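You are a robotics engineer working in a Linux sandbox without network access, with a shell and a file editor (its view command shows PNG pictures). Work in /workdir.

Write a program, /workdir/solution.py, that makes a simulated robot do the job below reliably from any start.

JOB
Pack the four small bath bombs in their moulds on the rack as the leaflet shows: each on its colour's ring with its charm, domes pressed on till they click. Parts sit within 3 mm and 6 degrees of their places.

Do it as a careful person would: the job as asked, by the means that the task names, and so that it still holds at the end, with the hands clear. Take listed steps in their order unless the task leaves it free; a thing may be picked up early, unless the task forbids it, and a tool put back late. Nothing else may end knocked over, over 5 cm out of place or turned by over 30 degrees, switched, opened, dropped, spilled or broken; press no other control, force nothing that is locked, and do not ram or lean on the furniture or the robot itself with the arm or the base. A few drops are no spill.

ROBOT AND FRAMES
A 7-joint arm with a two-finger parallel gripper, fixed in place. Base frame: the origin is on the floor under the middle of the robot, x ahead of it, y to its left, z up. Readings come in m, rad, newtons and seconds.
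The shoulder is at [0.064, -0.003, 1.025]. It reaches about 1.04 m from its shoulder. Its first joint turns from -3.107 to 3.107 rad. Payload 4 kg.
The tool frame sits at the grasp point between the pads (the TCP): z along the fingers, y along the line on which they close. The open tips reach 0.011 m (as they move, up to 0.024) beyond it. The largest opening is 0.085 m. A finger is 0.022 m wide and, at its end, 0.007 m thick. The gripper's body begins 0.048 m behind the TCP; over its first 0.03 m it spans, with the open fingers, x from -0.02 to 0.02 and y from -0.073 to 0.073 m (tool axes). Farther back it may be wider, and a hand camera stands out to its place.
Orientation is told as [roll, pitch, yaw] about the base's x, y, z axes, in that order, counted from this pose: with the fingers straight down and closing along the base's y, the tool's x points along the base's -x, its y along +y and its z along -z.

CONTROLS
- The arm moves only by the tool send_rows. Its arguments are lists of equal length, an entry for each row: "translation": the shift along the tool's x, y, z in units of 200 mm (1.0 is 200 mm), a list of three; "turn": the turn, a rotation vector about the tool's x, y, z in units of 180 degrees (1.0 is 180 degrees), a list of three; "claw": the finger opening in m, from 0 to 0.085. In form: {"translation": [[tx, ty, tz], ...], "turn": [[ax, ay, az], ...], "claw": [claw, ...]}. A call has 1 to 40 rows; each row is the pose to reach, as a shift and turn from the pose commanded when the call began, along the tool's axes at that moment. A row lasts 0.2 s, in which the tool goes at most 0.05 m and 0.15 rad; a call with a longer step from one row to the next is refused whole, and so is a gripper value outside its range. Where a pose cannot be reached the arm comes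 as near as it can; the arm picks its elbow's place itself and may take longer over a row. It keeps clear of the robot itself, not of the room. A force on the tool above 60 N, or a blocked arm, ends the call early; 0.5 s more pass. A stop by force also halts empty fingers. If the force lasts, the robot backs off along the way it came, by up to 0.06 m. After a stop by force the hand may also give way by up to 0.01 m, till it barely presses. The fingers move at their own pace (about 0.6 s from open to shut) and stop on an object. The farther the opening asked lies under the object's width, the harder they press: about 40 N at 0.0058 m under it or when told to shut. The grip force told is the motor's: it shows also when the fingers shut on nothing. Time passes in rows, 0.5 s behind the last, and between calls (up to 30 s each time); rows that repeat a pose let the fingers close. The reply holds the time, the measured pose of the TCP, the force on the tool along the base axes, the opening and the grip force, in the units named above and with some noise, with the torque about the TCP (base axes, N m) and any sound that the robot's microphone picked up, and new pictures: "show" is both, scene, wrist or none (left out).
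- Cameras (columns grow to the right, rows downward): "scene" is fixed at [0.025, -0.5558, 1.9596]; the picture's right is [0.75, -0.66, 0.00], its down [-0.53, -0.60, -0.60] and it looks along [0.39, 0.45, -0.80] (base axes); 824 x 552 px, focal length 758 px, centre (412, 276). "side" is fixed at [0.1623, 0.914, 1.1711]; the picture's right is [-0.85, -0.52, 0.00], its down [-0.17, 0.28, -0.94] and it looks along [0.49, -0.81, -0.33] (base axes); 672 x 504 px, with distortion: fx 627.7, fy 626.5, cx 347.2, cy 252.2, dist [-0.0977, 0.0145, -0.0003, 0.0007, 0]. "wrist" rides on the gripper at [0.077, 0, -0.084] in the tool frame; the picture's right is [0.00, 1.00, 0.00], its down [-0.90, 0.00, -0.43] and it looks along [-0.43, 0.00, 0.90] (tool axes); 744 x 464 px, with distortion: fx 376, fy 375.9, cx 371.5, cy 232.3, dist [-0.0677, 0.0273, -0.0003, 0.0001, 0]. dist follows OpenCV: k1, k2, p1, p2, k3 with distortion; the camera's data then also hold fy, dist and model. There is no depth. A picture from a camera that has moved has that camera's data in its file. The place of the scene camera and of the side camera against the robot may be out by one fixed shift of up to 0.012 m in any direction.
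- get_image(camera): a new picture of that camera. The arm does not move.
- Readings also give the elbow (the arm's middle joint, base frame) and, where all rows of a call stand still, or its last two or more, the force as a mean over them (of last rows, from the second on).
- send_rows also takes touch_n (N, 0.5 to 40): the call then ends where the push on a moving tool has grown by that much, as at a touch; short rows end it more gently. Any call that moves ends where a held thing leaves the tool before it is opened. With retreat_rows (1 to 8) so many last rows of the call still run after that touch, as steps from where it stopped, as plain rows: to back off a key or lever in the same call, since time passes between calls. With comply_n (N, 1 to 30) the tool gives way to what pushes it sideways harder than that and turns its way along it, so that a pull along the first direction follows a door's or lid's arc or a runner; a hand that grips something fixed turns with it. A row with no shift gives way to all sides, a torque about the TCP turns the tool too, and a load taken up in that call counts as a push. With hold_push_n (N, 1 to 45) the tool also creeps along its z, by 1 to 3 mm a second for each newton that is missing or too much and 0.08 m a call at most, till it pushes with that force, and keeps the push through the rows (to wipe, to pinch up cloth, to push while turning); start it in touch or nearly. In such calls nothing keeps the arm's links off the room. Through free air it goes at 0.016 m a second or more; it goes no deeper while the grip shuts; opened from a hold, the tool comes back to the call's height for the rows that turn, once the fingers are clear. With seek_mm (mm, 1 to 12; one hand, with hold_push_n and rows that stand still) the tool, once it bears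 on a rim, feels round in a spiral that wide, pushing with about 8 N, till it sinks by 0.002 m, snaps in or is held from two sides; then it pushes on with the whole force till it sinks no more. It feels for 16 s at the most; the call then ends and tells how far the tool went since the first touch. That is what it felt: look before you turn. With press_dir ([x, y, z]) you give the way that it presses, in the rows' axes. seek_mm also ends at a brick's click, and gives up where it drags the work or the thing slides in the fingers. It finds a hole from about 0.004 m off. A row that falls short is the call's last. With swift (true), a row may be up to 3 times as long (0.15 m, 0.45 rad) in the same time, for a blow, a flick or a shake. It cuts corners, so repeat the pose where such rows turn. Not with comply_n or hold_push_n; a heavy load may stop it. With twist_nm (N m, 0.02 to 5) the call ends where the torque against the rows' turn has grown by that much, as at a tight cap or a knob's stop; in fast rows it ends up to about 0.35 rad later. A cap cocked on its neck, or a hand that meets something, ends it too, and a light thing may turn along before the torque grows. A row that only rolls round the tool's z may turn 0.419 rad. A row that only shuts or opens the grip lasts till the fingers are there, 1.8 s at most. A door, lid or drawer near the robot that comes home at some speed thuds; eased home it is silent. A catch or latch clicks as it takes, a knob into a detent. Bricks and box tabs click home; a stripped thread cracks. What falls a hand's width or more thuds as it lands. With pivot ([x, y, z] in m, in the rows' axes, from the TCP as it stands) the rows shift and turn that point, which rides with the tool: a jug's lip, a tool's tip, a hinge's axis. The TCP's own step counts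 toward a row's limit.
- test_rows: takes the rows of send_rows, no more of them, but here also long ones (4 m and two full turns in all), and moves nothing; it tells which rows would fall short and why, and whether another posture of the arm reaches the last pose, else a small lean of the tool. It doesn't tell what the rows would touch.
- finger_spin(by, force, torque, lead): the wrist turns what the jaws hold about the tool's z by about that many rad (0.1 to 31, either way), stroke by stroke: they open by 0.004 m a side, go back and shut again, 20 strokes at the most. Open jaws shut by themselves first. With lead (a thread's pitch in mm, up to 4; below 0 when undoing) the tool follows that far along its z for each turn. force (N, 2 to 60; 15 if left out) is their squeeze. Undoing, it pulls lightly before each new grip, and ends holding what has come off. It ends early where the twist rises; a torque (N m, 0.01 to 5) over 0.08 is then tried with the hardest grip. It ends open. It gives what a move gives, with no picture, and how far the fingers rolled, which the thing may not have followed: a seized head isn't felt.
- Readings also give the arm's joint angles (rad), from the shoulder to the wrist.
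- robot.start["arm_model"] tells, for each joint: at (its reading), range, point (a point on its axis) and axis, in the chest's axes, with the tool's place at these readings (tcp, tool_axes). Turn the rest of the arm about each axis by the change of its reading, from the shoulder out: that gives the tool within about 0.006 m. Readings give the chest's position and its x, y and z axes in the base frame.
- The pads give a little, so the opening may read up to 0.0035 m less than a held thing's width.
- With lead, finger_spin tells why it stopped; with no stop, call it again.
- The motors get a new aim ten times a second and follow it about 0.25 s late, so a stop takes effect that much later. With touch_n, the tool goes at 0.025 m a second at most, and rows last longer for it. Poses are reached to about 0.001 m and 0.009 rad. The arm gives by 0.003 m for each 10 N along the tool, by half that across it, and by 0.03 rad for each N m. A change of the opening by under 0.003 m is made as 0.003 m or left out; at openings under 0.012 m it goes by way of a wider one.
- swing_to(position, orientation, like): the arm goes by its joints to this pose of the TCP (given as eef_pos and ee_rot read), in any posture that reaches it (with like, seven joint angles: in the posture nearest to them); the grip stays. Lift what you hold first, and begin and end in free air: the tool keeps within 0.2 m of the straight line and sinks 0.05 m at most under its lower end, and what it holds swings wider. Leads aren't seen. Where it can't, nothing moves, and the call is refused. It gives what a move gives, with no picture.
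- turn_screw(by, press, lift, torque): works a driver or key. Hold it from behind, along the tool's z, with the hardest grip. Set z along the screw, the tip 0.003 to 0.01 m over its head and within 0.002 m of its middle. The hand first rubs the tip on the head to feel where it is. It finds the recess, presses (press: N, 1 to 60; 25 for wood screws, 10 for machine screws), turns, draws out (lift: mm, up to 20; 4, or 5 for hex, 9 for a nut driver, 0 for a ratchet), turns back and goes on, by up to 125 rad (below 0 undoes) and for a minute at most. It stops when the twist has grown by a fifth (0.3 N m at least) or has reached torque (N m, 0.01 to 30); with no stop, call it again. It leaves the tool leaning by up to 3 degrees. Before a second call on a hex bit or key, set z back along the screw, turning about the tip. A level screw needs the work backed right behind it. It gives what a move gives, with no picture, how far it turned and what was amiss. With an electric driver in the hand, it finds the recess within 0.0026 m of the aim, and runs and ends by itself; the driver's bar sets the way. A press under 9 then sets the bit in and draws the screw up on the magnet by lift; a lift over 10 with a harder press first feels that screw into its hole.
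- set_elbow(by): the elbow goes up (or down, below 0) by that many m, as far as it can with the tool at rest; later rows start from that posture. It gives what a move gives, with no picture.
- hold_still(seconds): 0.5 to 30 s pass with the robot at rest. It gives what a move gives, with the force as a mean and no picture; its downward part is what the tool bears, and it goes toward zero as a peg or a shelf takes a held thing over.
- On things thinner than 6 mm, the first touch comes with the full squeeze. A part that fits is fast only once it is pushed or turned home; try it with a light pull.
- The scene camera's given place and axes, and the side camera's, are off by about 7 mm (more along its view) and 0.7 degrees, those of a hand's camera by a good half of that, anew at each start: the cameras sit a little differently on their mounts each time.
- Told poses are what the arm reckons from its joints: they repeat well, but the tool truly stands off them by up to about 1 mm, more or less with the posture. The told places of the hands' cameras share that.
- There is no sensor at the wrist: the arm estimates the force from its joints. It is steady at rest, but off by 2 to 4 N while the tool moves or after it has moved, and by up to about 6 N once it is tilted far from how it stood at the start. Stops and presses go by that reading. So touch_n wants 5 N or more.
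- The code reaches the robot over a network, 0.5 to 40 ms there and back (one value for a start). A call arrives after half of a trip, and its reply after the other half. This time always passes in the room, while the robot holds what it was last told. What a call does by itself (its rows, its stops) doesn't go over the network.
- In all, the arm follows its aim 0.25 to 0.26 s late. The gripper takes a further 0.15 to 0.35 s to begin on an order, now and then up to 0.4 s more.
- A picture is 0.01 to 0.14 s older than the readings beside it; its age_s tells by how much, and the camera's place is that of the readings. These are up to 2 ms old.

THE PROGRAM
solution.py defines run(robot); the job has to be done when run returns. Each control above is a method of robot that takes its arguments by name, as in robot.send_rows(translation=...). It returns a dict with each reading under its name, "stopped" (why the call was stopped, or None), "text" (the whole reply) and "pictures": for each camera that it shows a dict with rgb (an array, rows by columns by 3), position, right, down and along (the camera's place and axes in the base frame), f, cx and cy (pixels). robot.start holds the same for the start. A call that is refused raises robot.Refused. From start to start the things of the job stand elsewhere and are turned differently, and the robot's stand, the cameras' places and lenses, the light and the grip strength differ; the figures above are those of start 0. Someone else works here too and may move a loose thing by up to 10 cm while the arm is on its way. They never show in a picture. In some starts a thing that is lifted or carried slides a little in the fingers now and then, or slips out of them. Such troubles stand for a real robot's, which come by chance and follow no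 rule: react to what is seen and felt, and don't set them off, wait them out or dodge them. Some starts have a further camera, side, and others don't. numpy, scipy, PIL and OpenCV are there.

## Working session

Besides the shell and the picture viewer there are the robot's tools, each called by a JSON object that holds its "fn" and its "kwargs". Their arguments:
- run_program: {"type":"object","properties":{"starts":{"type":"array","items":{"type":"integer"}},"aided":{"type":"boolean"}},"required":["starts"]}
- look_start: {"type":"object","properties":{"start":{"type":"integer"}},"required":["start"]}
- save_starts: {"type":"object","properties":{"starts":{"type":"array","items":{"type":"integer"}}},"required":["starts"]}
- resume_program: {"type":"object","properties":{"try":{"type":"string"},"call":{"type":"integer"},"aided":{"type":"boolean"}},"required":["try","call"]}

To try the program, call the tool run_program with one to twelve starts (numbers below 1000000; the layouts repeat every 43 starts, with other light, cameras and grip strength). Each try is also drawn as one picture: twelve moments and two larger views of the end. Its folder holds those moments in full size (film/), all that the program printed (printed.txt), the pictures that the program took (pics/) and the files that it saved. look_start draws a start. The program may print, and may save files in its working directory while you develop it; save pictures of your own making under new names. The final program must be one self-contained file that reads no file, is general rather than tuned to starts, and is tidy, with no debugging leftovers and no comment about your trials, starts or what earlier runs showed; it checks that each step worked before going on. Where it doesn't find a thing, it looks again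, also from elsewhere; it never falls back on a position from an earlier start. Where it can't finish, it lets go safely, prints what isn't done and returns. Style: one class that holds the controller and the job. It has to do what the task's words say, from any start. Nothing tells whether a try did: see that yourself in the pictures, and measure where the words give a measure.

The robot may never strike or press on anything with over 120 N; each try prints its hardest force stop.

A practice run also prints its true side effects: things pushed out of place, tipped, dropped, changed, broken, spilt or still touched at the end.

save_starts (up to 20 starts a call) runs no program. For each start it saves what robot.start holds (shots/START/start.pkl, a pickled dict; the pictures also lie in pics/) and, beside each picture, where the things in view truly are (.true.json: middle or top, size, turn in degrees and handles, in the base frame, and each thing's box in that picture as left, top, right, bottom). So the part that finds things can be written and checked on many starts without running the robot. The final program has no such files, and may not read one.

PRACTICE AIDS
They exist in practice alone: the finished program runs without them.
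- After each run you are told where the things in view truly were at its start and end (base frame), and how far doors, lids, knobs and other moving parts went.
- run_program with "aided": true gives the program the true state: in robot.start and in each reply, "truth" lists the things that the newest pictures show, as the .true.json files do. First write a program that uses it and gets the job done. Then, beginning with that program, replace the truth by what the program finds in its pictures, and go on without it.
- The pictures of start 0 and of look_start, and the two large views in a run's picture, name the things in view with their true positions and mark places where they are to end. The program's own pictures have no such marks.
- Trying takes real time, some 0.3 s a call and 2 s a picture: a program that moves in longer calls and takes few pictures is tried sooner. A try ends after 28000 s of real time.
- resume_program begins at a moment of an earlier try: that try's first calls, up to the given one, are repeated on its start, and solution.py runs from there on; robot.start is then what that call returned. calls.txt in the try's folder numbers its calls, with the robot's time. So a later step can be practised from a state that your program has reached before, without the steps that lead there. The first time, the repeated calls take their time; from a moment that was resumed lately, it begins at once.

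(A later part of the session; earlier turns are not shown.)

```bash
cd /workdir; cat > tmp/summ.py <<'E'
import json,pickle,numpy as np
def truth(i):
    seen={}
    for c in ['scene','side','wrist']:
        try: d=json.load(open(f'shots/{i}/pics/000_{c}.true.json'))
        except: continue
        for t in d['things']:
            seen[(t['name'],tuple(t['centre']))]=t
    return [seen[k] for k in sorted(seen)]
if __name__=='__main__':
  for i in range(48):
    T=truth(i); s=pickle.load(open(f'shots/{i}/start.pkl','rb'))
    o=f"{i} eef{np.round(s['eef_pos'],2).tolist()} "
    for t in T:
        n=t['name'].split()
        if 'rack' in n: o+=f"R{t['centre'][:2]}{t['yaw']:.0f} "
    for t in T:
        n=t['name'].split()
        if 'charm' in n: 
            odd = t['tilt']>0 or abs(t['centre'][2]-.756)>.0005
            o+= f"{n[1]}{t['centre']}y{t['yaw']:.0f}t{t['tilt']} " if odd else f"{n[1][:2]}:{t['yaw']:.0f} "
    b=[t for t in T if 'ball' in t['name']]
    o+='B'+str([(t['centre'][0],t['centre'][1],int(t['yaw']))+((t['tilt'],t['centre'][2]) if t['tilt'] or t['centre'][2]!=.767 else ()) for t in b[::3]])+str(set((int(t['yaw']),t['tilt'],t['centre'][2]) for t in b))
    for k in ['cup','dome']:
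        b=[t for t in T if k in t['name']]
        o+=f' {k}{len(b)}'+str(set((int(t['yaw']),t['tilt'],t['centre'][2]) for t in b))
    print(o.replace(', ',','))
E
python3 tmp/summ.py
```

```text
0 eef[0.31,0.34,1.07] R[0.644,0.053]-86 star[0.526,0.414,0.758]y-84t12 fl:-90 heart[0.527,0.342,0.755]y134t13 fi:-90 B[(0.611,0.347,-90),(0.611,0.421,-90)]{(-90,0,0.767)} cup4{(-89,0,0.758)} dome3{(-89,0,0.769)}
1 eef[0.51,-0.19,1.02] R[0.655,0.1]-90 star[0.532,0.525,0.748]y-69t0 fl:-90 he:-90 fi:-90 B[(0.611,0.397,-90),(0.611,0.471,-90)]{(-90,0,0.767)} cup4{(-90,0,0.758)} dome3{(-90,0,0.769)}
2 eef[0.44,0.14,1.02] R[0.728,-0.005]180 st:-90 fl:-90 heart[0.577,0.293,0.755]y-136t12 fi:-90 B[(0.661,0.297,-90),(0.661,0.371,-90)]{(-90,0,0.767)} cup4{(-90,0,0.758)} dome3{(-90,0,0.769)}
3 eef[0.44,0.13,1.09] R[0.591,0.102]-90 st:-91 fl:-91 he:-91 fi:-91 B[(0.545,0.42,-91),(0.547,0.494,-91)]{(-91,0,0.767)} cup4{(-23,0,0.758),(-90,0,0.758)} dome3{(-90,0,0.769)}
4 eef[0.49,-0.24,1.01] R[0.542,-0.052]-88 star[0.427,0.308,0.755]y-15t14 fl:-90 he:-90 fi:-90 B[(0.511,0.247,-90),(0.511,0.321,-90)]{(-90,0,0.767)} cup4{(145,0,0.758),(-90,0,0.758)} dome3{(-90,0,0.769)}
5 eef[0.54,-0.08,1.03] R[0.605,0.05]-90 st:-92 fl:-92 heart[0.516,0.508,0.748]y0t180 fish[0.472,0.182,0.755]y111t10 B[(0.546,0.35,-92),(0.548,0.424,-92)]{(-92,0,0.767)} cup4{(-90,0,0.758)} dome3{(-90,0,0.769)}
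6 eef[0.54,-0.07,1.01] R[0.555,0.05]-90 st:-89 fl:-89 he:-89 fi:-89 B[(0.507,0.351,-89),(0.506,0.425,-89)]{(-89,0,0.767)} cup4{(-90,0,0.758)} dome3{(-148,0,0.769),(-90,0,0.769)}
7 eef[0.52,0.16,0.99] R[0.663,-0.055]-92 star[0.555,0.347,0.752]y75t0 fl:-90 he:-90 fi:-90 B[(0.611,0.247,-90),(0.611,0.321,-90)]{(-90,0,0.767)} cup4{(-6,0,0.758),(-89,0,0.758)} dome3{(-173,0,0.769),(-89,0,0.769)}
8 eef[0.46,0.01,1.08] R[0.704,-0.055]-91 star[0.598,0.349,0.754]y-177t50 fl:-90 he:-90 fish[0.577,0.285,0.755]y169t10 B[(0.661,0.247,-90),(0.661,0.321,-90)]{(-90,0,0.767)} cup4{(8,0,0.758),(-89,0,0.758)} dome3{(-89,0,0.769)}
9 eef[0.34,0.31,1.05] R[0.759,0.002]-90 st:-94 fl:-94 he:-94 fi:-94 B[(0.706,0.308,-94),(0.711,0.382,-94)]{(-94,0,0.767)} cup4{(-91,0,0.758)} dome3{(-91,0,0.769)}
10 eef[0.45,-0.08,1.08] R[0.663,0.1]-93 star[0.543,0.493,0.753]y83t29 flower[0.521,0.231,0.759]y-174t0 he:-90 fish[0.521,0.283,0.759]y179t0 B[(0.611,0.397,-90),(0.611,0.471,-90)]{(-90,0,0.767)} cup4{(92,0,0.758),(-90,0,0.758)} dome3{(-90,0,0.769)}
11 eef[0.53,0.14,1.08] R[0.561,0.051]-86 star[0.431,0.455,0.753]y-112t40 fl:-89 heart[0.418,0.346,0.755]y-134t12 fish[0.423,0.188,0.752]y-35t0 B[(0.502,0.359,-89),(0.501,0.433,-89)]{(-89,0,0.767)} cup4{(-90,0,0.758)} dome3{(-90,0,0.769)}
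12 eef[0.39,0.16,1.04] R[0.605,-0.05]-90 star[0.486,0.361,0.753]y114t38 fl:-89 he:-89 fi:-89 B[(0.555,0.265,-89),(0.554,0.339,-89)]{(-89,0,0.767)} cup4{(-87,0,0.758),(110,0,0.758)} dome3{(-87,0,0.769)}
13 eef[0.43,-0.33,1.06] R[0.604,-0.094]-90 st:-90 flower[0.475,0.178,0.759]y-54t12 heart[0.493,0.359,0.748]y-6t180 fi:-90 B[(0.561,0.197,-90),(0.561,0.271,-90)]{(-90,0,0.767)} cup4{(-15,0,0.758),(-92,0,0.758)} dome3{(-92,0,0.769),(-103,0,0.769)}
14 eef[0.44,-0.32,1.04] R[0.621,-0.053]-93 st:-90 fl:-90 he:-90 fi:-90 B[(0.541,0.255,-90),(0.541,0.329,-90)]{(-90,0,0.767)} cup4{(-90,0,0.758)} dome3{(-90,0,0.769)}
15 eef[0.53,0.03,1.02] R[0.667,-0.003]-94 st:-90 fl:-90 heart[0.526,0.285,0.759]y-38t11 fish[0.56,0.124,0.752]y-163t90 B[(0.611,0.297,-90),(0.611,0.371,-90)]{(-90,0,0.767)} cup4{(-90,0,0.758)} dome3{(1,0,0.769),(-90,0,0.769)}
16 eef[0.54,-0.09,1.03] R[0.663,-0.046]-93 st:-90 flower[0.539,0.358,0.759]y-120t0 heart[0.524,0.27,0.759]y-113t15 fi:-90 B[(0.611,0.247,-90),(0.611,0.321,-90)]{(-90,0,0.767)} cup4{(-91,0,0.758)} dome3{(-91,0,0.769)}
17 eef[0.47,-0.27,1.01] R[0.605,0.0]-90 star[0.479,0.225,0.757]y-122t6 flower[0.477,0.295,0.755]y-70t11 heart[0.482,0.418,0.752]y60t62 fi:-90 B[(0.561,0.297,-90),(0.561,0.371,-90)]{(-90,0,0.767)} cup4{(-87,0,0.758)} dome3{(-87,0,0.769)}
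18 eef[0.51,-0.2,0.99] R[0.642,-0.053]-91 star[0.551,0.382,0.752]y176t90 flower[0.525,0.189,0.759]y3t12 heart[0.58,0.328,0.755]y-82t90 fi:-90 B[(0.611,0.247,-90),(0.611,0.321,-90)]{(-90,0,0.767)} cup4{(44,0,0.758),(-90,0,0.758)} dome3{(-90,0,0.769)}
19 eef[0.35,0.35,0.99] R[0.668,-0.098]-94 st:-90 fl:-90 he:-90 fish[0.57,0.079,0.752]y84t90 B[(0.601,0.21,-90),(0.601,0.284,-90)]{(-90,0,0.767)} cup4{(114,0,0.758),(-89,0,0.758),(9,0,0.758)} dome3{(-89,0,0.769)}
20 eef[0.34,0.31,1.08] R[0.662,-0.002]-91 st:-88 flower[0.527,0.217,0.755]y151t7 heart[0.525,0.264,0.755]y-61t8 fi:-88 B[(0.608,0.302,-88),(0.606,0.376,-88)]{(-88,0,0.767)} cup4{(-90,0,0.758)} dome3{(-90,0,0.769)}
21 eef[0.31,0.29,1.03] R[0.667,-0.052]-89 star[0.52,0.324,0.755]y-169t11 fl:-89 heart[0.554,0.358,0.755]y-156t90 fish[0.523,0.136,0.755]y40t10 B[(0.604,0.259,-89),(0.603,0.333,-89)]{(-89,0,0.767)} cup4{(-90,0,0.758)} dome3{(-90,0,0.769)}
22 eef[0.52,0.17,1.0] R[0.576,0.094]-92 st:-90 fl:-90 he:-90 fi:-90 B[(0.499,0.427,-90),(0.499,0.501,-90)]{(-90,0,0.767)} cup4{(139,0,0.758),(-90,0,0.758)} dome3{(-90,0,0.769)}
23 eef[0.42,-0.24,1.09] R[0.536,-0.047]-89 star[0.427,0.345,0.753]y170t51 fl:-89 he:-89 fish[0.424,0.079,0.754]y-21t17 B[(0.504,0.245,-89),(0.503,0.319,-89)]{(-89,0,0.767)} cup4{(-155,0,0.758),(-90,0,0.758),(7,0,0.758)} dome3{(-90,0,0.769)}
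24 eef[0.47,-0.28,1.02] R[0.61,-0.102]-86 st:-93 flower[0.472,0.156,0.755]y21t8 he:-93 fi:-93 B[(0.558,0.206,-93),(0.561,0.28,-93)]{(-93,0,0.767)} cup4{(-90,0,0.758)} dome3{(-90,0,0.769)}
25 eef[0.42,0.18,1.08] R[0.641,0.001]-91 st:-90 flower[0.525,0.235,0.759]y-31t13 he:-90 fi:-90 B[(0.611,0.297,-90),(0.611,0.371,-90)]{(-90,0,0.767)} cup4{(-141,0,0.758),(-90,0,0.758)} dome3{(-90,0,0.769)}
26 eef[0.5,-0.01,1.05] R[0.705,0.0]-90 st:-90 flower[0.597,0.409,0.759]y-9t0 he:-90 fish[0.623,0.227,0.752]y-85t90 B[(0.654,0.297,-90),(0.653,0.371,-90)]{(-90,0,0.767)} cup4{(-112,0,0.758),(-90,0,0.758)} dome3{(-90,0,0.769)}
27 eef[0.5,-0.02,1.04] R[0.705,-0.05]-90 st:-91 fl:-91 he:-91 fish[0.582,0.12,0.752]y-38t43 B[(0.658,0.29,-91),(0.659,0.364,-91)]{(-91,0,0.767)} cup4{(42,0,0.758),(-88,0,0.758)} dome3{(-88,0,0.769)}
28 eef[0.45,-0.1,1.04] R[0.533,0.045]-90 st:-90 fl:-90 he:-90 fish[0.427,0.182,0.754]y-42t17 B[(0.511,0.347,-90),(0.511,0.421,-90)]{(-90,0,0.767),(135,0,0.767)} cup4{(175,0,0.758),(-51,0,0.758),(-90,0,0.758)} dome3{(10,0,0.769),(-90,0,0.769)}
29 eef[0.53,-0.11,1.03] R[0.555,-0.1]-90 star[0.425,0.263,0.759]y140t11 fl:-90 heart[0.426,0.072,0.759]y-103t14 fish[0.45,0.293,0.752]y-2t90 B[(0.511,0.197,-90),(0.511,0.271,-90)]{(-90,0,0.767)} cup4{(-91,0,0.758)} dome3{(-91,0,0.769)}
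30 eef[0.47,-0.0,1.08] R[0.616,0.0]-90 star[0.539,0.423,0.748]y-170t0 fl:-90 heart[0.475,0.359,0.759]y-119t14 fi:-90 B[(0.561,0.297,-90),(0.561,0.371,-90)]{(-90,0,0.767)} cup4{(-90,0,0.758)} dome3{(-90,0,0.769)}
31 eef[0.43,0.18,1.09] R[0.718,-0.052]-86 star[0.598,0.372,0.748]y-138t0 fl:-90 heart[0.572,0.264,0.759]y-163t0 fi:-90 B[(0.661,0.247,-90),(0.661,0.321,-90)]{(-90,0,0.767)} cup4{(117,0,0.758),(-90,0,0.758)} dome3{(-90,0,0.769)}
32 eef[0.44,-0.32,1.05] R[0.645,-0.006]-89 star[0.532,0.394,0.753]y-2t36 flower[0.522,0.198,0.759]y82t0 he:-90 fi:-90 B[(0.611,0.297,-90),(0.611,0.371,-90)]{(-90,0,0.767)} cup4{(-1,0,0.758),(-89,0,0.758)} dome3{(-87,0,0.769),(-89,0,0.769)}
33 eef[0.26,0.34,1.04] R[0.705,0.05]-90 star[0.662,0.526,0.748]y133t0 fl:-90 heart[0.574,0.432,0.759]y-125t13 fish[0.577,0.221,0.755]y144t9 B[(0.661,0.347,-90),(0.661,0.421,-90)]{(-90,0,0.767)} cup4{(160,0,0.758),(-90,0,0.758)} dome3{(-90,0,0.769)}
34 eef[0.52,-0.07,1.04] R[0.714,-0.043]-90 st:-90 fl:-90 he:-90 fish[0.577,0.115,0.755]y-106t13 B[(0.661,0.247,-90),(0.661,0.321,-90)]{(-90,0,0.767)} cup4{(-90,0,0.758)} dome3{(-90,0,0.769)}
35 eef[0.49,-0.25,1.06] R[0.706,0.052]-93 star[0.574,0.431,0.755]y-64t8 fl:-88 he:-88 fish[0.579,0.197,0.758]y105t15 B[(0.659,0.358,-88),(0.657,0.432,-88)]{(-88,0,0.767)} cup4{(-88,0,0.758),(172,0,0.758)} dome3{(-88,0,0.769)}
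36 eef[0.27,0.38,1.08] R[0.565,0.005]-89 st:-90 fl:-90 heart[0.422,0.275,0.759]y-160t0 fish[0.421,0.168,0.759]y148t0 B[(0.511,0.297,-90),(0.511,0.371,-90)]{(-90,0,0.767)} cup4{(-90,0,0.758),(-41,0,0.758)} dome3{(-90,0,0.769)}
37 eef[0.44,0.14,1.05] R[0.655,0.05]-90 star[0.541,0.448,0.754]y-97t10 fl:-90 heart[0.527,0.321,0.755]y-161t11 fish[0.521,0.176,0.759]y169t0 B[(0.611,0.347,-90),(0.611,0.421,-90)]{(-90,0,0.767)} cup4{(-88,0,0.758),(111,0,0.758)} dome3{(-88,0,0.769)}
38 eef[0.48,-0.26,1.0] R[0.705,-0.051]-91 st:-89 fl:-89 he:-89 fi:-89 B[(0.644,0.27,-89),(0.643,0.344,-89)]{(-89,0,0.767)} cup4{(-90,0,0.758)} dome3{(-90,0,0.769)}
39 eef[0.47,-0.27,1.05] R[0.691,-0.103]-89 star[0.649,0.326,0.749]y179t43 fl:-90 he:-90 fish[0.576,0.056,0.759]y174t11 B[(0.661,0.197,-90),(0.661,0.271,-90)]{(-90,0,0.767)} cup4{(84,0,0.758),(-90,0,0.758)} dome3{(-90,0,0.769)}
40 eef[0.51,-0.18,1.0] R[0.61,-0.05]-93 star[0.48,0.358,0.754]y152t37 flower[0.477,0.143,0.758]y137t11 heart[0.476,0.213,0.758]y-151t10 fish[0.471,0.098,0.759]y-164t0 B[(0.56,0.264,-89),(0.559,0.338,-89)]{(-89,0,0.767)} cup4{(-6,0,0.758),(-89,0,0.758)} dome3{(4,0,0.769),(-89,0,0.769)}
41 eef[0.26,0.37,1.03] R[0.705,0.0]-90 st:-90 fl:-90 heart[0.59,0.425,0.748]y178t0 fish[0.577,0.141,0.755]y-157t9 B[(0.661,0.297,-90),(0.661,0.371,-90)]{(-90,0,0.767)} cup4{(-94,0,0.758)} dome3{(-94,0,0.769),(91,0,0.769)}
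42 eef[0.53,-0.08,0.99] R[0.605,-0.05]-90 st:-90 flower[0.476,0.18,0.759]y142t12 heart[0.492,0.35,0.755]y152t50 fi:-90 B[(0.561,0.247,-90),(0.561,0.321,-90)]{(-90,0,0.767)} cup4{(-148,0,0.758),(-93,0,0.758)} dome3{(-93,0,0.769),(141,0,0.769)}
43 eef[0.46,-0.04,1.04] R[0.644,0.053]-86 star[0.526,0.414,0.758]y-84t12 fl:-90 heart[0.527,0.342,0.755]y134t13 fi:-90 B[(0.611,0.347,-90),(0.611,0.421,-90)]{(-90,0,0.767)} cup4{(-89,0,0.758)} dome3{(-89,0,0.769)}
44 eef[0.27,0.37,1.04] R[0.655,0.1]-90 star[0.532,0.525,0.748]y-68t0 fl:-90 he:-90 fi:-90 B[(0.611,0.397,-90),(0.611,0.471,-90)]{(-90,0,0.767)} cup4{(-90,0,0.758)} dome3{(-90,0,0.769)}
45 eef[0.46,0.02,1.04] R[0.728,-0.005]180 st:-90 fl:-90 heart[0.577,0.293,0.755]y-136t12 fi:-90 B[(0.661,0.297,-90),(0.661,0.371,-90)]{(-90,0,0.767)} cup4{(-90,0,0.758)} dome3{(-90,0,0.769)}
46 eef[0.43,0.14,1.08] R[0.591,0.102]-90 st:-91 fl:-91 he:-91 fi:-91 B[(0.545,0.42,-91),(0.547,0.494,-91)]{(-91,0,0.767)} cup4{(-23,0,0.758),(-90,0,0.758)} dome3{(-90,0,0.769)}
47 eef[0.46,0.3,1.03] R[0.542,-0.052]-88 star[0.427,0.308,0.755]y-15t14 fl:-90 he:-90 fi:-90 B[(0.511,0.247,-90),(0.511,0.321,-90)]{(-90,0,0.767)} cup4{(145,0,0.758),(-90,0,0.758)} dome3{(-90,0,0.769)}
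```

View /workdir/runs/004_start5/pics/000_wrist.png

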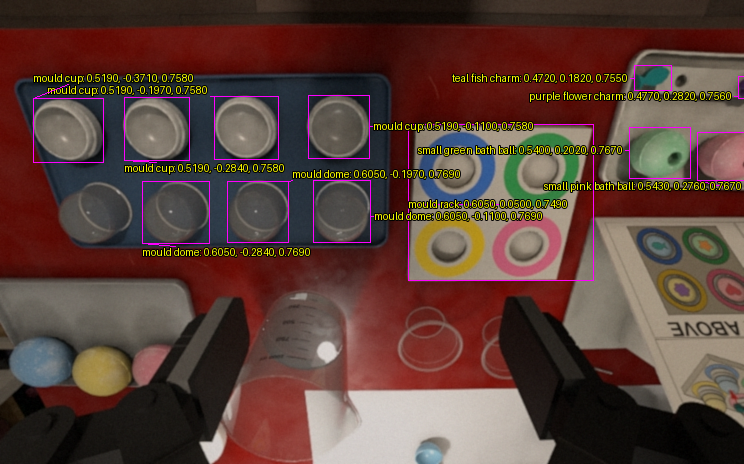

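```bash
cd /workdir
cat > base.py <<'E'
import numpy as np, cv2, pickle
from scipy.spatial.transform import Rotation as Rot
R0=np.diag([-1.,1,-1])
def ori(yaw=0,pitch=0,roll=0):
    return Rot.from_euler('xyz',[roll,pitch,yaw],degrees=True).as_matrix()@R0
class Arm:
    def __init__(s,robot):
        s.robot=robot; s.r=robot.start; s.sync(); s.claw=min(0.085,s.r['width']); s.log=[]
    def sync(s):
        s.p=np.array(s.r['eef_pos']); s.R=Rot.from_euler('xyz',s.r['ee_rot']).as_matrix()@R0
    def go(s,p=None,R=None,claw=None,step=0.045,hold=0,**kw):
        p=s.p if p is None else np.array(p,float); R=s.R if R is None else R
        if claw is not None: s.claw=claw
        d=s.R.T@(p-s.p); w=Rot.from_matrix(s.R.T@R).as_rotvec()
        n=max(1,int(np.ceil(max(np.linalg.norm(d)/step,np.linalg.norm(w)/0.14))))
        f=[(i+1)/n for i in range(n)]+[1]*hold
        s.r=s.robot.send_rows(translation=[(d*a/0.2).tolist() for a in f],turn=[(w*a/np.pi).tolist() for a in f],claw=[s.claw]*len(f),**kw)
        s.p,s.R=p,R
        Rm=Rot.from_euler('xyz',s.r['ee_rot']).as_matrix()@R0
        print('go',np.round(p,4),'err',np.round((np.array(s.r['eef_pos'])-p)*1000,1),np.round(np.degrees(Rot.from_matrix(Rm@R.T).as_rotvec()),2),s.r['stopped'],s.r['ft_force'],s.r['width'],s.r['grasp_force'],'t',s.r['time'])
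        if s.r['stopped']: print(s.r['text']); s.sync()
        if s.r.get('pictures'): s.log.append(s.r)
        return s.r
    def view(s,target,dist,R,**kw):
        c=np.array([0.077,0,-0.084]); a=np.array([-0.43,0,0.903])
        return s.go(np.array(target)-R@(c+a*dist),R,hold=2,show='wrist',**kw)
    def save(s): pickle.dump(s.log,open('log.pkl','wb'))
E
cat base.py > solution.py; cat >> solution.py <<'E'
def run(robot):
    a=Arm(robot)
    a.go([0.45,0.3,1.05],ori(),hold=1)
    print(a.r['text'])
    a.view([0.70,0.33,0.88],0.30,ori(0,-35))
    a.view([0.68,0.22,0.81],0.19,ori(0,-35))
    a.go([0.50,0.25,0.95],ori())
    for y in [0.208,0.276,0.345,0.415]:
        a.view([0.54,y,0.76],0.17,ori())
    a.go([0.50,0.25,0.92],ori())
    a.view([0.644,0.053,0.758],0.25,ori())
    a.view([0.62,-0.15,0.76],0.22,ori())
    a.save()
    print(a.r['text'])
    print(a.r.keys())
E
```

```text
(no output)
```

{"fn": "run_program", "kwargs": {"starts": [0], "aided": true}}

```text
start 0: the program ran to its end; ended at 18 s after 11 calls; force stops 0; side effects: none; picture: runs/005_start0/film.png
truly, at the start (base frame, m): mould rack middle [0.644, 0.053, 0.749], turned -86.0 degrees; mould cup middle [0.581, -0.108, 0.758], turned -89.0 degrees; small pink bath ball middle [0.611, 0.273, 0.767], turned -90.0 degrees; red heart charm middle [0.527, 0.342, 0.755], turned 134.0 degrees; mould cup middle [0.582, -0.195, 0.758], turned -89.0 degrees; small yellow bath ball middle [0.611, 0.421, 0.767], turned -90.0 degrees; purple flower charm middle [0.545, 0.276, 0.756], turned -90.0 degrees; mould cup middle [0.583, -0.282, 0.758], turned -89.0 degrees; small green bath ball middle [0.611, 0.199, 0.767], turned -90.0 degrees; orange star charm middle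 [0.526, 0.414, 0.758], turned -84.0 degrees; mould cup middle [0.584, -0.369, 0.758], turned -89.0 degrees; small blue bath ball middle [0.611, 0.347, 0.767], turned -90.0 degrees; teal fish charm middle [0.545, 0.208, 0.756], turned -90.0 degrees; mould dome middle [0.667, -0.107, 0.769], turned -89.0 degrees; mould dome middle [0.668, -0.194, 0.769], turned -89.0 degrees; mould dome middle [0.669, -0.281, 0.769], turned -89.0 degrees
truly, at the end (base frame, m): mould rack middle [0.644, 0.053, 0.749], turned -86.0 degrees; mould cup middle [0.581, -0.108, 0.758], turned -89.0 degrees; small pink bath ball middle [0.611, 0.273, 0.767], turned -90.0 degrees; red heart charm middle [0.527, 0.342, 0.755], turned 134.0 degrees; mould cup middle [0.582, -0.195, 0.758], turned -89.0 degrees; small yellow bath ball middle [0.611, 0.421, 0.767], turned -90.0 degrees; purple flower charm middle [0.545, 0.276, 0.756], turned -90.0 degrees; mould cup middle [0.583, -0.282, 0.758], turned -89.0 degrees; small green bath ball middle [0.611, 0.199, 0.767], turned -90.0 degrees; orange star charm middle [0.526, 0.414, 0.758], turned -84.0 degrees; mould cup middle [0.584, -0.369, 0.758], turned -89.0 degrees; small blue bath ball middle [0.611, 0.347, 0.767], turned -90.0 degrees; teal fish charm middle [0.545, 0.208, 0.756], turned -90.0 degrees; mould dome middle [0.667, -0.107, 0.769], turned -89.0 degrees; mould dome middle [0.668, -0.194, 0.769], turned -89.0 degrees; mould dome middle [0.669, -0.281, 0.769], turned -89.0 degrees
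go [0.45 0.3  1.05] err [-0.1 -0.2  0. ] [0.   0.11 0.  ] None [-1.0, -1.6, 0.4] 0.0851 0.0 t 1.6
time: 1.6
eef_pos: [0.4499, 0.2998, 1.05]
ee_rot: [0.0, 0.002, 0.0]
ft_force: [-1.0, -1.6, 0.4]
moment: [0.25, -0.2, -0.02]
width: 0.0851
grasp_force: 0.0
joint angles: [0.66, 0.445, 0.012, 1.271, -0.005, 1.428, 2.492]
elbow: [0.2059, 0.107, 1.4051]
joints allow a turn about the tool's z of: [6.283, -0.698]
chest position: [-0.0001, 0.0002, 1.0247]
chest axes: [[1.0, -0.0001, 0.0], [0.0001, 1.0, 0.0], [0.0, 0.0, 1.0]]
go [0.5502 0.33   1.0033] err [-0.5 -0.3 -0.2] [-0.    0.16  0.11] None [0.2, -2.2, 0.0] 0.0851 0.0 t 3.5
go [0.6259 0.22   0.879 ] err [-0.2 -0.1  0.2] [-0.    0.16  0.11] None [1.1, 0.3, -1.4] 0.0851 0.1 t 5.4
go [0.5  0.25 0.95] err [-0.7  0.1  0.8] [ 0.29 -0.4   0.12] None [1.2, -0.2, 1.1] 0.0851 0.2 t 7.0
go [0.5439 0.208  0.8295] err [-0.2 -0.9  0.2] [0.17 0.   0.11] None [-0.3, -2.1, 0.3] 0.0851 0.1 t 8.5
go [0.5439 0.276  0.8295] err [0.1 0.2 0.2] [ 0.   -0.06  0.11] None [-0.8, -1.1, 0.0] 0.0851 0.0 t 9.9
go [0.5439 0.345  0.8295] err [-0.8 -0.3 -0.1] [ 0.   -0.06  0.11] None [0.3, -1.9, 1.2] 0.0851 0.0 t 11.2
go [0.5439 0.415  0.8295] err [0.4 0.2 0.9] [ 0.   -0.06  0.  ] None [0.4, -0.9, 0.1] 0.0851 0.1 t 12.6
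go [0.5  0.25 0.92] err [-0.4 -0.6  0.4] [ 0.11 -0.06  0.11] None [-0.8, -1.6, -0.8] 0.0851 0.0 t 14.2
go [0.6135 0.053  0.8998] err [-0.6 -0.6 -0.2] [0.   0.   0.11] None [-0.5, -1.4, 0.4] 0.0851 0.1 t 16.4
go [ 0.6024 -0.15    0.8747] err [-0.7  0.1  0.1] [ 0.   -0.06  0.11] None [-0.2, -2.5, -0.4] 0.0851 0.0 t 18.3
time: 18.3
eef_pos: [0.6017, -0.1499, 0.8748]
ee_rot: [0.0, -0.001, 0.002]
ft_force: [-0.2, -2.5, -0.4]
mean force: [-0.15, -2.71, 0.19]
moment: [0.42, 0.0, -0.01]
width: 0.0851
grasp_force: 0.0
joint angles: [-0.637, 0.871, -0.737, 1.302, 0.586, 1.185, 3.005]
elbow: [0.3119, -0.195, 1.2989]
joints allow a turn about the tool's z of: [6.283, -0.175]
chest position: [-0.0001, 0.0002, 1.0247]
chest axes: [[1.0, -0.0001, 0.0], [0.0001, 1.0, 0.0], [0.0, 0.0, 1.0]]
dict_keys(['stopped', 'text', 'time', 'eef_pos', 'ee_rot', 'ft_force', 'mean force', 'moment', 'width', 'grasp_force', 'joint angles', 'elbow', "joints allow a turn about the tool's z of", 'chest position', 'chest axes', 'truth', 'pictures'])
```

```bash
cd /workdir; ls runs/005_start0 runs/005_start0/pics; cat runs/005_start0/calls.txt | cut -c1-200; python3 -c "
import cv2,numpy as np,glob
f=sorted(glob.glob('runs/005_start0/pics/*wrist.png'))
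print(f)
ims=[cv2.imread(x) for x in f]
cv2.imwrite('tmp/a.png',np.vstack([cv2.resize(cv2.rotate(i,cv2.ROTATE_180),None,fx=2,fy=2,interpolation=cv2.INTER_CUBIC) for i in ims[-8:-6]]))
cv2.imwrite('tmp/b.png',np.vstack([np.hstack(ims[-6:-4]),np.hstack(ims[-4:-2]),np.hstack(ims[-2:])]))
"
```

```text
runs/005_start0:
calls.txt
film
film.png
log.pkl
pics
printed.txt
solution.py

runs/005_start0/pics:
000_scene.json
000_scene.png
000_side.json
000_side.png
000_wrist.json
000_wrist.png
002_wrist.json
002_wrist.png
003_wrist.json
003_wrist.png
006_wrist.json
006_wrist.png
007_wrist.json
007_wrist.png
008_wrist.json
008_wrist.png
010_wrist.json
010_wrist.png
012_wrist.json
012_wrist.png
014_wrist.json
014_wrist.png
1 1.6 s send_rows
2 3.5 s send_rows
3 5.4 s send_rows
4 7.0 s send_rows
5 8.5 s send_rows
6 9.9 s send_rows
7 11.2 s send_rows
8 12.6 s send_rows
9 14.2 s send_rows
10 16.4 s send_rows
11 18.3 s send_rows
['runs/005_start0/pics/000_wrist.png', 'runs/005_start0/pics/002_wrist.png', 'runs/005_start0/pics/003_wrist.png', 'runs/005_start0/pics/006_wrist.png', 'runs/005_start0/pics/007_wrist.png', 'runs/005_start0/pics/008_wrist.png', 'runs/005_start0/pics/010_wrist.png', 'runs/005_start0/pics/012_wrist.png', 'runs/005_start0/pics/014_wrist.png']
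```

View /workdir/tmp/a.png

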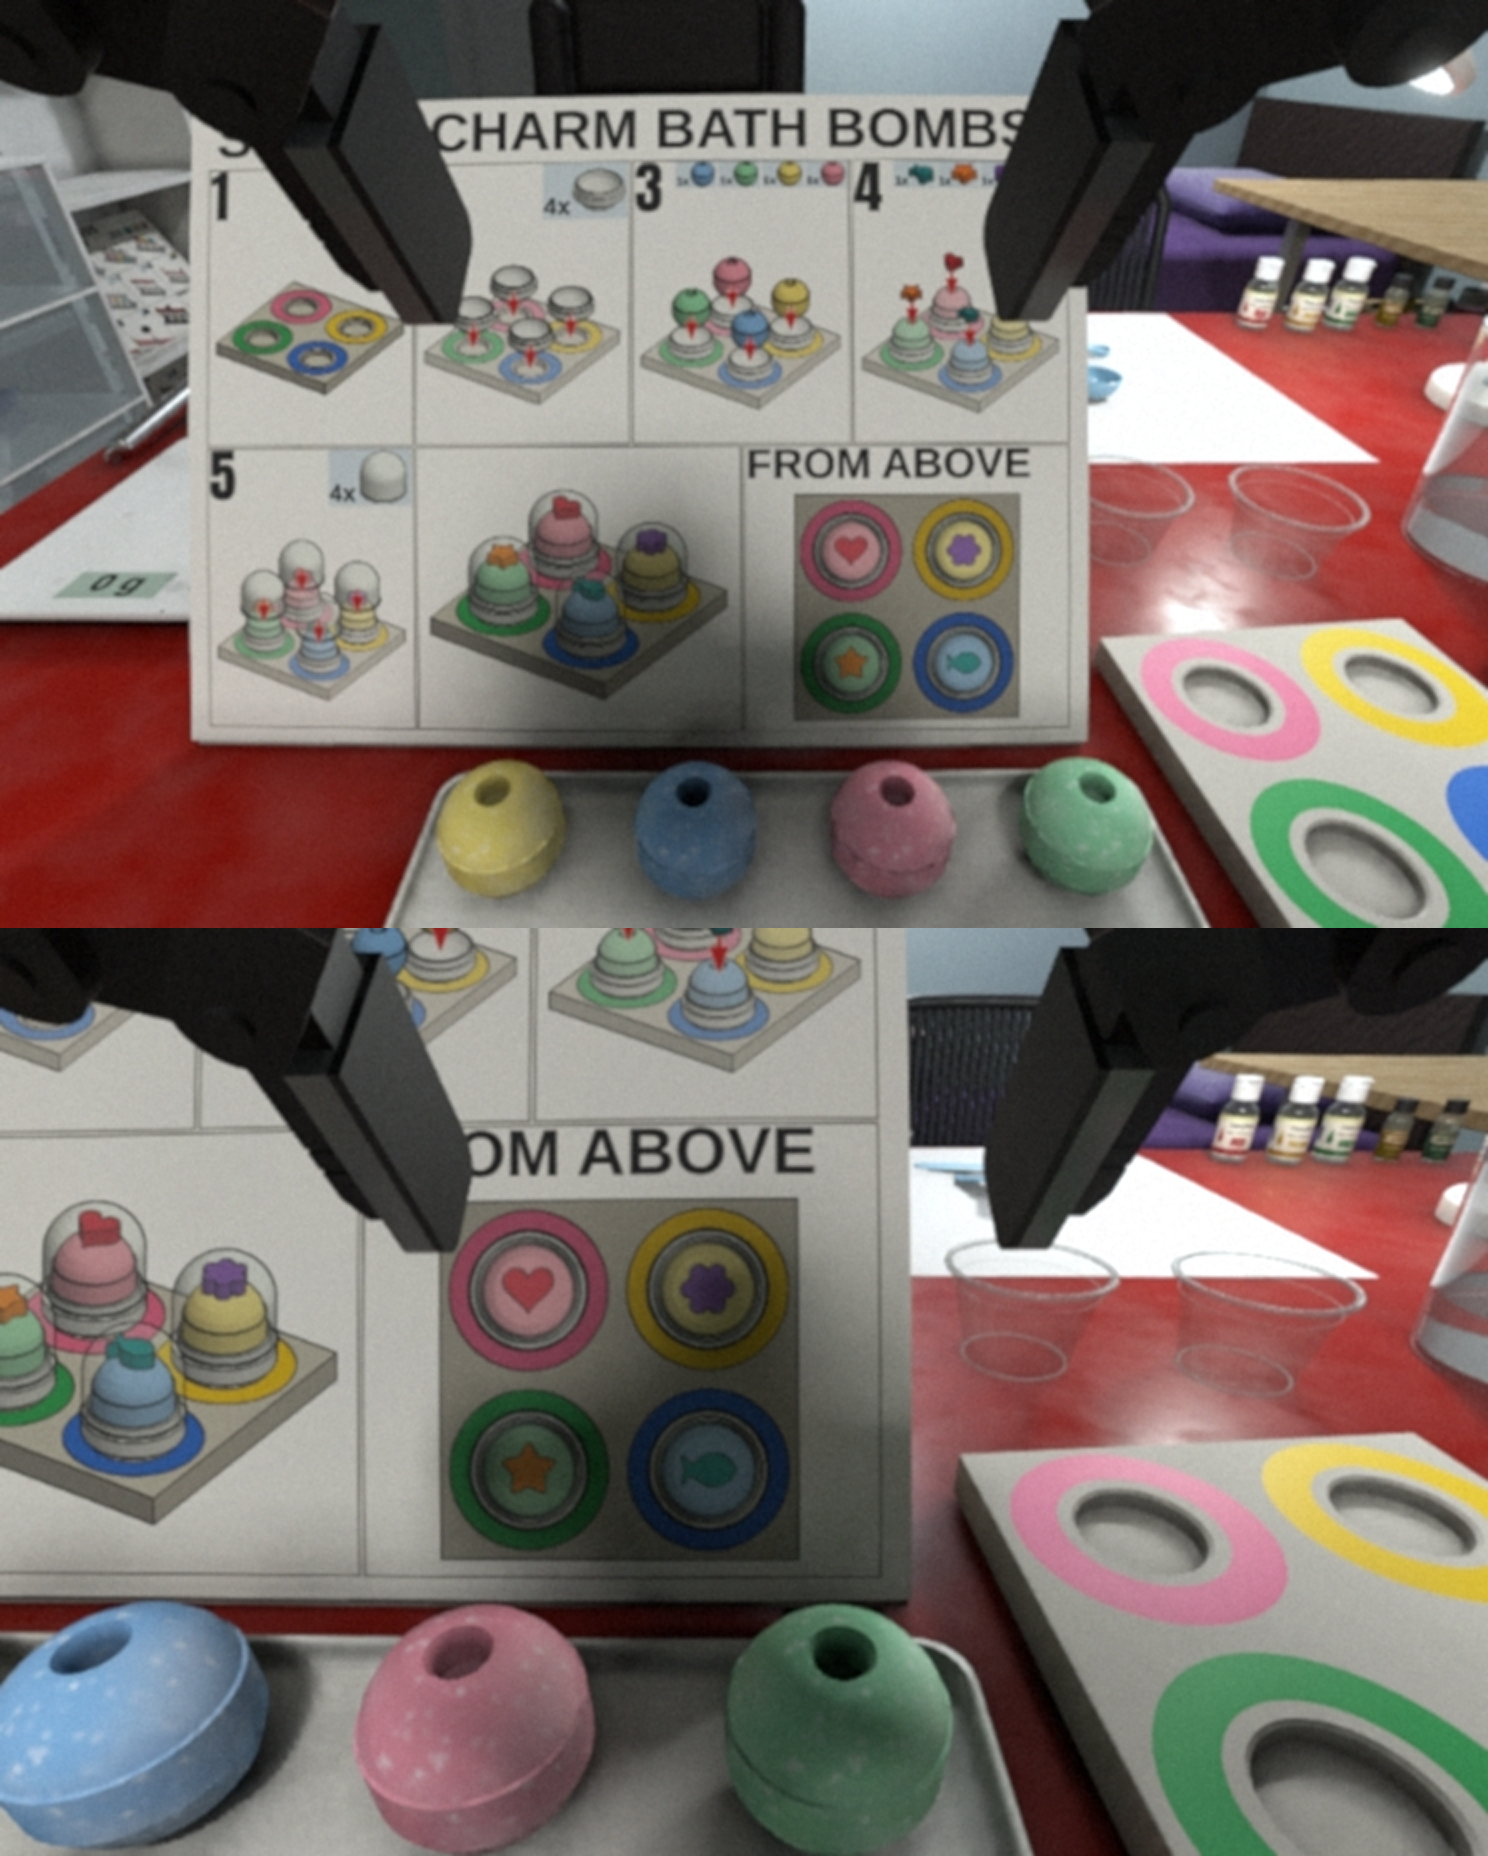

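View /workdir/tmp/b.png

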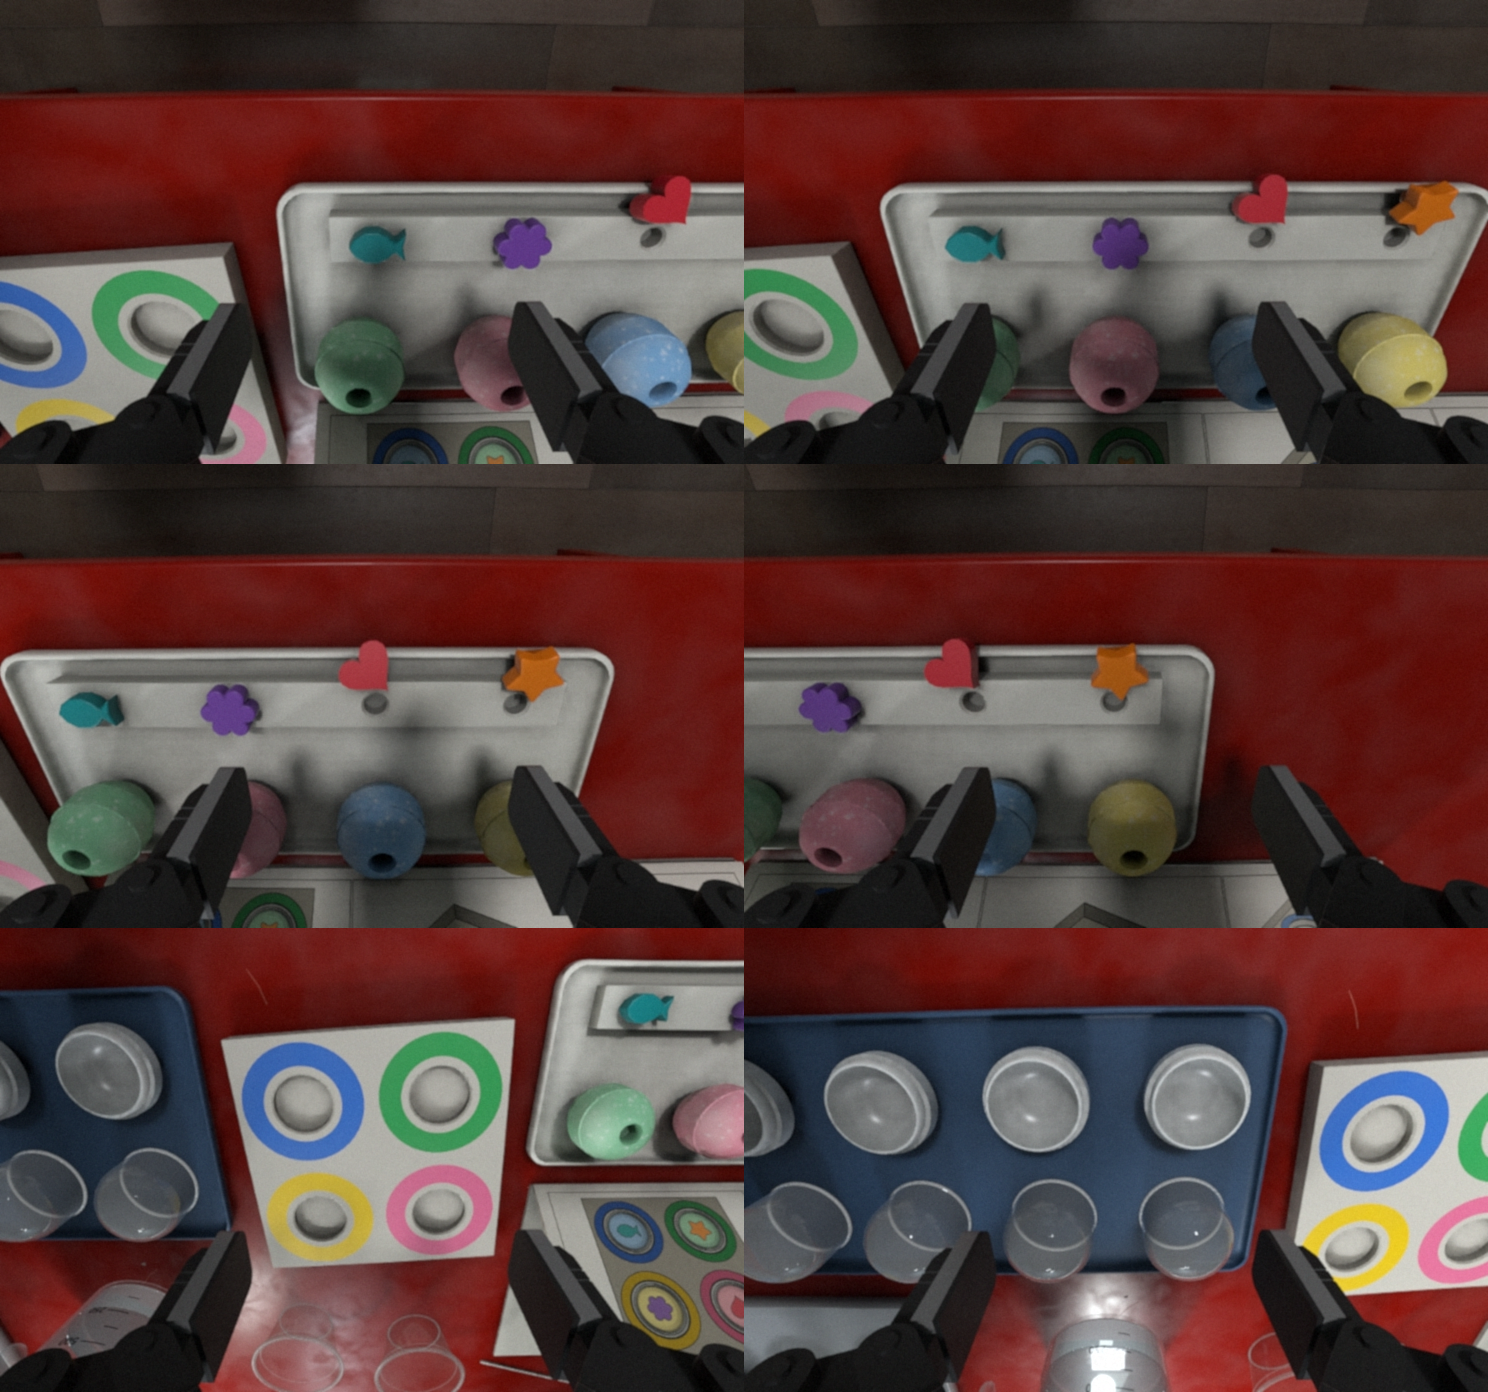

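```bash
cd /workdir; cat > tmp/v.py <<'E'
import cv2,numpy as np,pickle,sys
sys.path.insert(0,'tmp')
from summ import truth
def proj(c,P):
    P=np.atleast_2d(P)-c['position']; x=P@c['right'];y=P@c['down'];z=P@c['along']; x=x/z;y=y/z
    if 'dist' in c:
        k1,k2,p1,p2,k3=c['dist']; r=x*x+y*y; g=1+k1*r+k2*r*r+k3*r**3
        x,y=x*g+2*p1*x*y+p2*(r+2*x*x),y*g+p1*(r+2*y*y)+2*p2*x*y
    return np.c_[c['cx']+c['f']*x,c['cy']+c.get('fy',c['f'])*y]
def crop(im,u,v,w,h,k):
    M=np.array([[k,0,-(u-w/2)*k],[0,k,-(v-h/2)*k]],float)
    return cv2.warpAffine(im,M,(int(w*k),int(h*k)),flags=cv2.INTER_CUBIC)
def grid(ims,n):
    while len(ims)%n: ims.append(ims[0]*0)
    return np.vstack([np.hstack(ims[i:i+n]) for i in range(0,len(ims),n)])
def save(name,rgb): cv2.imwrite(name,np.ascontiguousarray(rgb[...,::-1]))
E
python3 -c "
import sys; sys.path.insert(0,'tmp')
from v import *
out=[]
for i in range(48):
    s=pickle.load(open(f'shots/{i}/start.pkl','rb'))
    for n in ['side','scene']:
        c=s['pictures'].get(n)
        if c is None: continue
        p=np.array(s['eef_pos'])+[0,0,0.09]
        u,v=proj(c,p)[0]; d=(p-c['position'])@c['along']
        if d>0 and 80<u<c['rgb'].shape[1]-80 and 110<v<400: out.append((d/c['f'],i,n,u,v,c))
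out.sort(key=lambda x:x[0])
print([(o[1],o[2],round(o[0]*1000,2)) for o in out])
ims=[]
for m,i,n,u,v,c in out[:6]:
    k=m/0.0006
    ims.append(cv2.resize((255*(crop(c['rgb'],u,v,500/k,560/k,k)/255.)**.6).astype('uint8'),(500,560)))
save('tmp/a.png',grid(ims,3))
print([i for i in range(48) if 'side' not in pickle.load(open(f'shots/{i}/start.pkl','rb'))['pictures']])
for i in range(12):
    s=pickle.load(open(f'shots/{i}/start.pkl','rb'))
    print(i,{n:(np.round(c['position'],2).tolist(),c['f'],c['rgb'].shape[:2]) for n,c in s['pictures'].items()},s['pictures']['wrist']['dist'],s['joint angles'])
"
```

```text
[(33, 'scene', np.float64(0.86)), (47, 'scene', np.float64(0.89)), (12, 'scene', np.float64(0.89)), (19, 'scene', np.float64(0.91)), (7, 'scene', np.float64(0.92)), (45, 'scene', np.float64(0.95)), (23, 'scene', np.float64(1.01)), (8, 'scene', np.float64(1.08)), (2, 'side', np.float64(1.09)), (32, 'side', np.float64(1.15)), (14, 'side', np.float64(1.23)), (41, 'side', np.float64(1.28)), (46, 'scene', np.float64(1.45)), (4, 'side', np.float64(1.48)), (26, 'scene', np.float64(1.48)), (40, 'scene', np.float64(1.51)), (9, 'scene', np.float64(1.52)), (22, 'scene', np.float64(1.52)), (0, 'scene', np.float64(1.52)), (43, 'scene', np.float64(1.54)), (18, 'side', np.float64(1.58)), (33, 'side', np.float64(1.73)), (45, 'side', np.float64(1.83)), (7, 'side', np.float64(1.94)), (16, 'side', np.float64(2.0)), (10, 'side', np.float64(2.12)), (5, 'side', np.float64(2.23))]
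[]
0 {'scene': ([0.02, -0.56, 1.96], 758.3, (552, 824)), 'wrist': ([0.23, 0.34, 1.15], 376.0, (464, 744)), 'side': ([0.16, 0.91, 1.17], 627.7, (504, 672))} [-0.0677  0.0273 -0.0003  0.0001  0.    ] [0.925, 0.271, -0.03, 1.463, 0.009, 1.408, 2.185]
1 {'scene': ([0.04, 0.92, 1.82], 758.3, (552, 824)), 'wrist': ([0.43, -0.18, 1.1], 376.0, (464, 744)), 'side': ([0.34, 0.98, 1.25], 565.0, (504, 672))} [-0.0677  0.0273 -0.0003  0.0001  0.    ] [0.017, 0.496, 0.67, 1.391, -0.307, 1.36, -2.485]
2 {'scene': ([0.12, -0.62, 1.44], 702.5, (552, 824)), 'wrist': ([0.36, 0.14, 1.1], 376.0, (464, 744)), 'side': ([0.2, 0.81, 1.26], 627.7, (504, 672))} [-0.0677  0.0273 -0.0003  0.0001  0.    ] [-0.279, 0.38, -0.874, 1.635, 0.302, 1.269, 2.491]
3 {'scene': ([0.08, 0.74, 1.52], 735.6, (552, 824)), 'wrist': ([0.36, 0.13, 1.17], 376.0, (464, 744)), 'side': ([-0.06, -0.62, 1.26], 576.2, (504, 672))} [-0.0677  0.0273 -0.0003  0.0001  0.    ] [-0.372, 0.358, -1.014, 1.47, 0.302, 1.48, 2.503]
4 {'scene': ([0.11, 0.63, 1.54], 758.3, (552, 824)), 'wrist': ([0.41, -0.24, 1.1], 376.0, (464, 744)), 'side': ([-0.13, -0.82, 1.1], 554.3, (504, 672))} [-0.0677  0.0273 -0.0003  0.0001  0.    ] [-0.126, 0.501, 0.637, 1.391, -0.298, 1.346, -2.372]
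5 {'scene': ([0.01, 0.68, 1.48], 758.3, (552, 824)), 'wrist': ([0.46, -0.08, 1.12], 376.0, (464, 744)), 'side': ([-0.41, 1.01, 1.12], 627.7, (504, 672))} [-0.0677  0.0273 -0.0003  0.0001  0.    ] [0.283, 0.489, 0.735, 1.365, -0.325, 1.41, -2.695]
6 {'scene': ([-0.01, 0.66, 1.5], 758.3, (552, 824)), 'wrist': ([0.46, -0.07, 1.09], 376.0, (464, 744)), 'side': ([0.01, -0.7, 1.28], 599.1, (504, 672))} [-0.0677  0.0273 -0.0003  0.0001  0.    ] [0.279, 0.499, 0.698, 1.422, -0.321, 1.337, -2.709]
7 {'scene': ([0.16, 0.67, 1.42], 758.3, (552, 824)), 'wrist': ([0.44, 0.16, 1.08], 376.0, (464, 744)), 'side': ([0.01, -0.83, 1.06], 546.1, (504, 672))} [-0.0677  0.0273 -0.0003  0.0001  0.    ] [-0.159, 0.599, -0.836, 1.403, 0.443, 1.333, 2.449]
8 {'scene': ([0.2, -0.59, 1.61], 675.7, (552, 824)), 'wrist': ([0.38, 0.01, 1.16], 376.0, (464, 744)), 'side': ([0.06, 1.1, 1.28], 627.7, (504, 672))} [-0.0677  0.0273 -0.0003  0.0001  0.    ] [-0.836, 0.688, -1.614, 1.484, 0.689, 1.665, 2.428]
9 {'scene': ([-0.05, -0.64, 1.84], 758.3, (552, 824)), 'wrist': ([0.26, 0.31, 1.14], 376.0, (464, 744)), 'side': ([0.04, 0.75, 1.15], 627.7, (504, 672))} [-0.0677  0.0273 -0.0003  0.0001  0.    ] [0.817, 0.267, -0.021, 1.531, 0.003, 1.342, 2.304]
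10 {'scene': ([-0.02, -0.51, 1.38], 758.3, (552, 824)), 'wrist': ([0.38, -0.08, 1.16], 376.0, (464, 744)), 'side': ([-0.23, 1.15, 1.13], 627.7, (504, 672))} [-0.0677  0.0273 -0.0003  0.0001  0.    ] [0.094, 0.216, 0.372, 1.52, -0.08, 1.419, -2.861]
11 {'scene': ([-0.13, 0.68, 1.39], 758.3, (552, 824)), 'wrist': ([0.45, 0.14, 1.16], 376.0, (464, 744)), 'side': ([-0.13, -0.66, 1.18], 627.7, (504, 672))} [-0.0677  0.0273 -0.0003  0.0001  0.    ] [-0.152, 0.529, -0.787, 1.196, 0.365, 1.559, 2.574]
```

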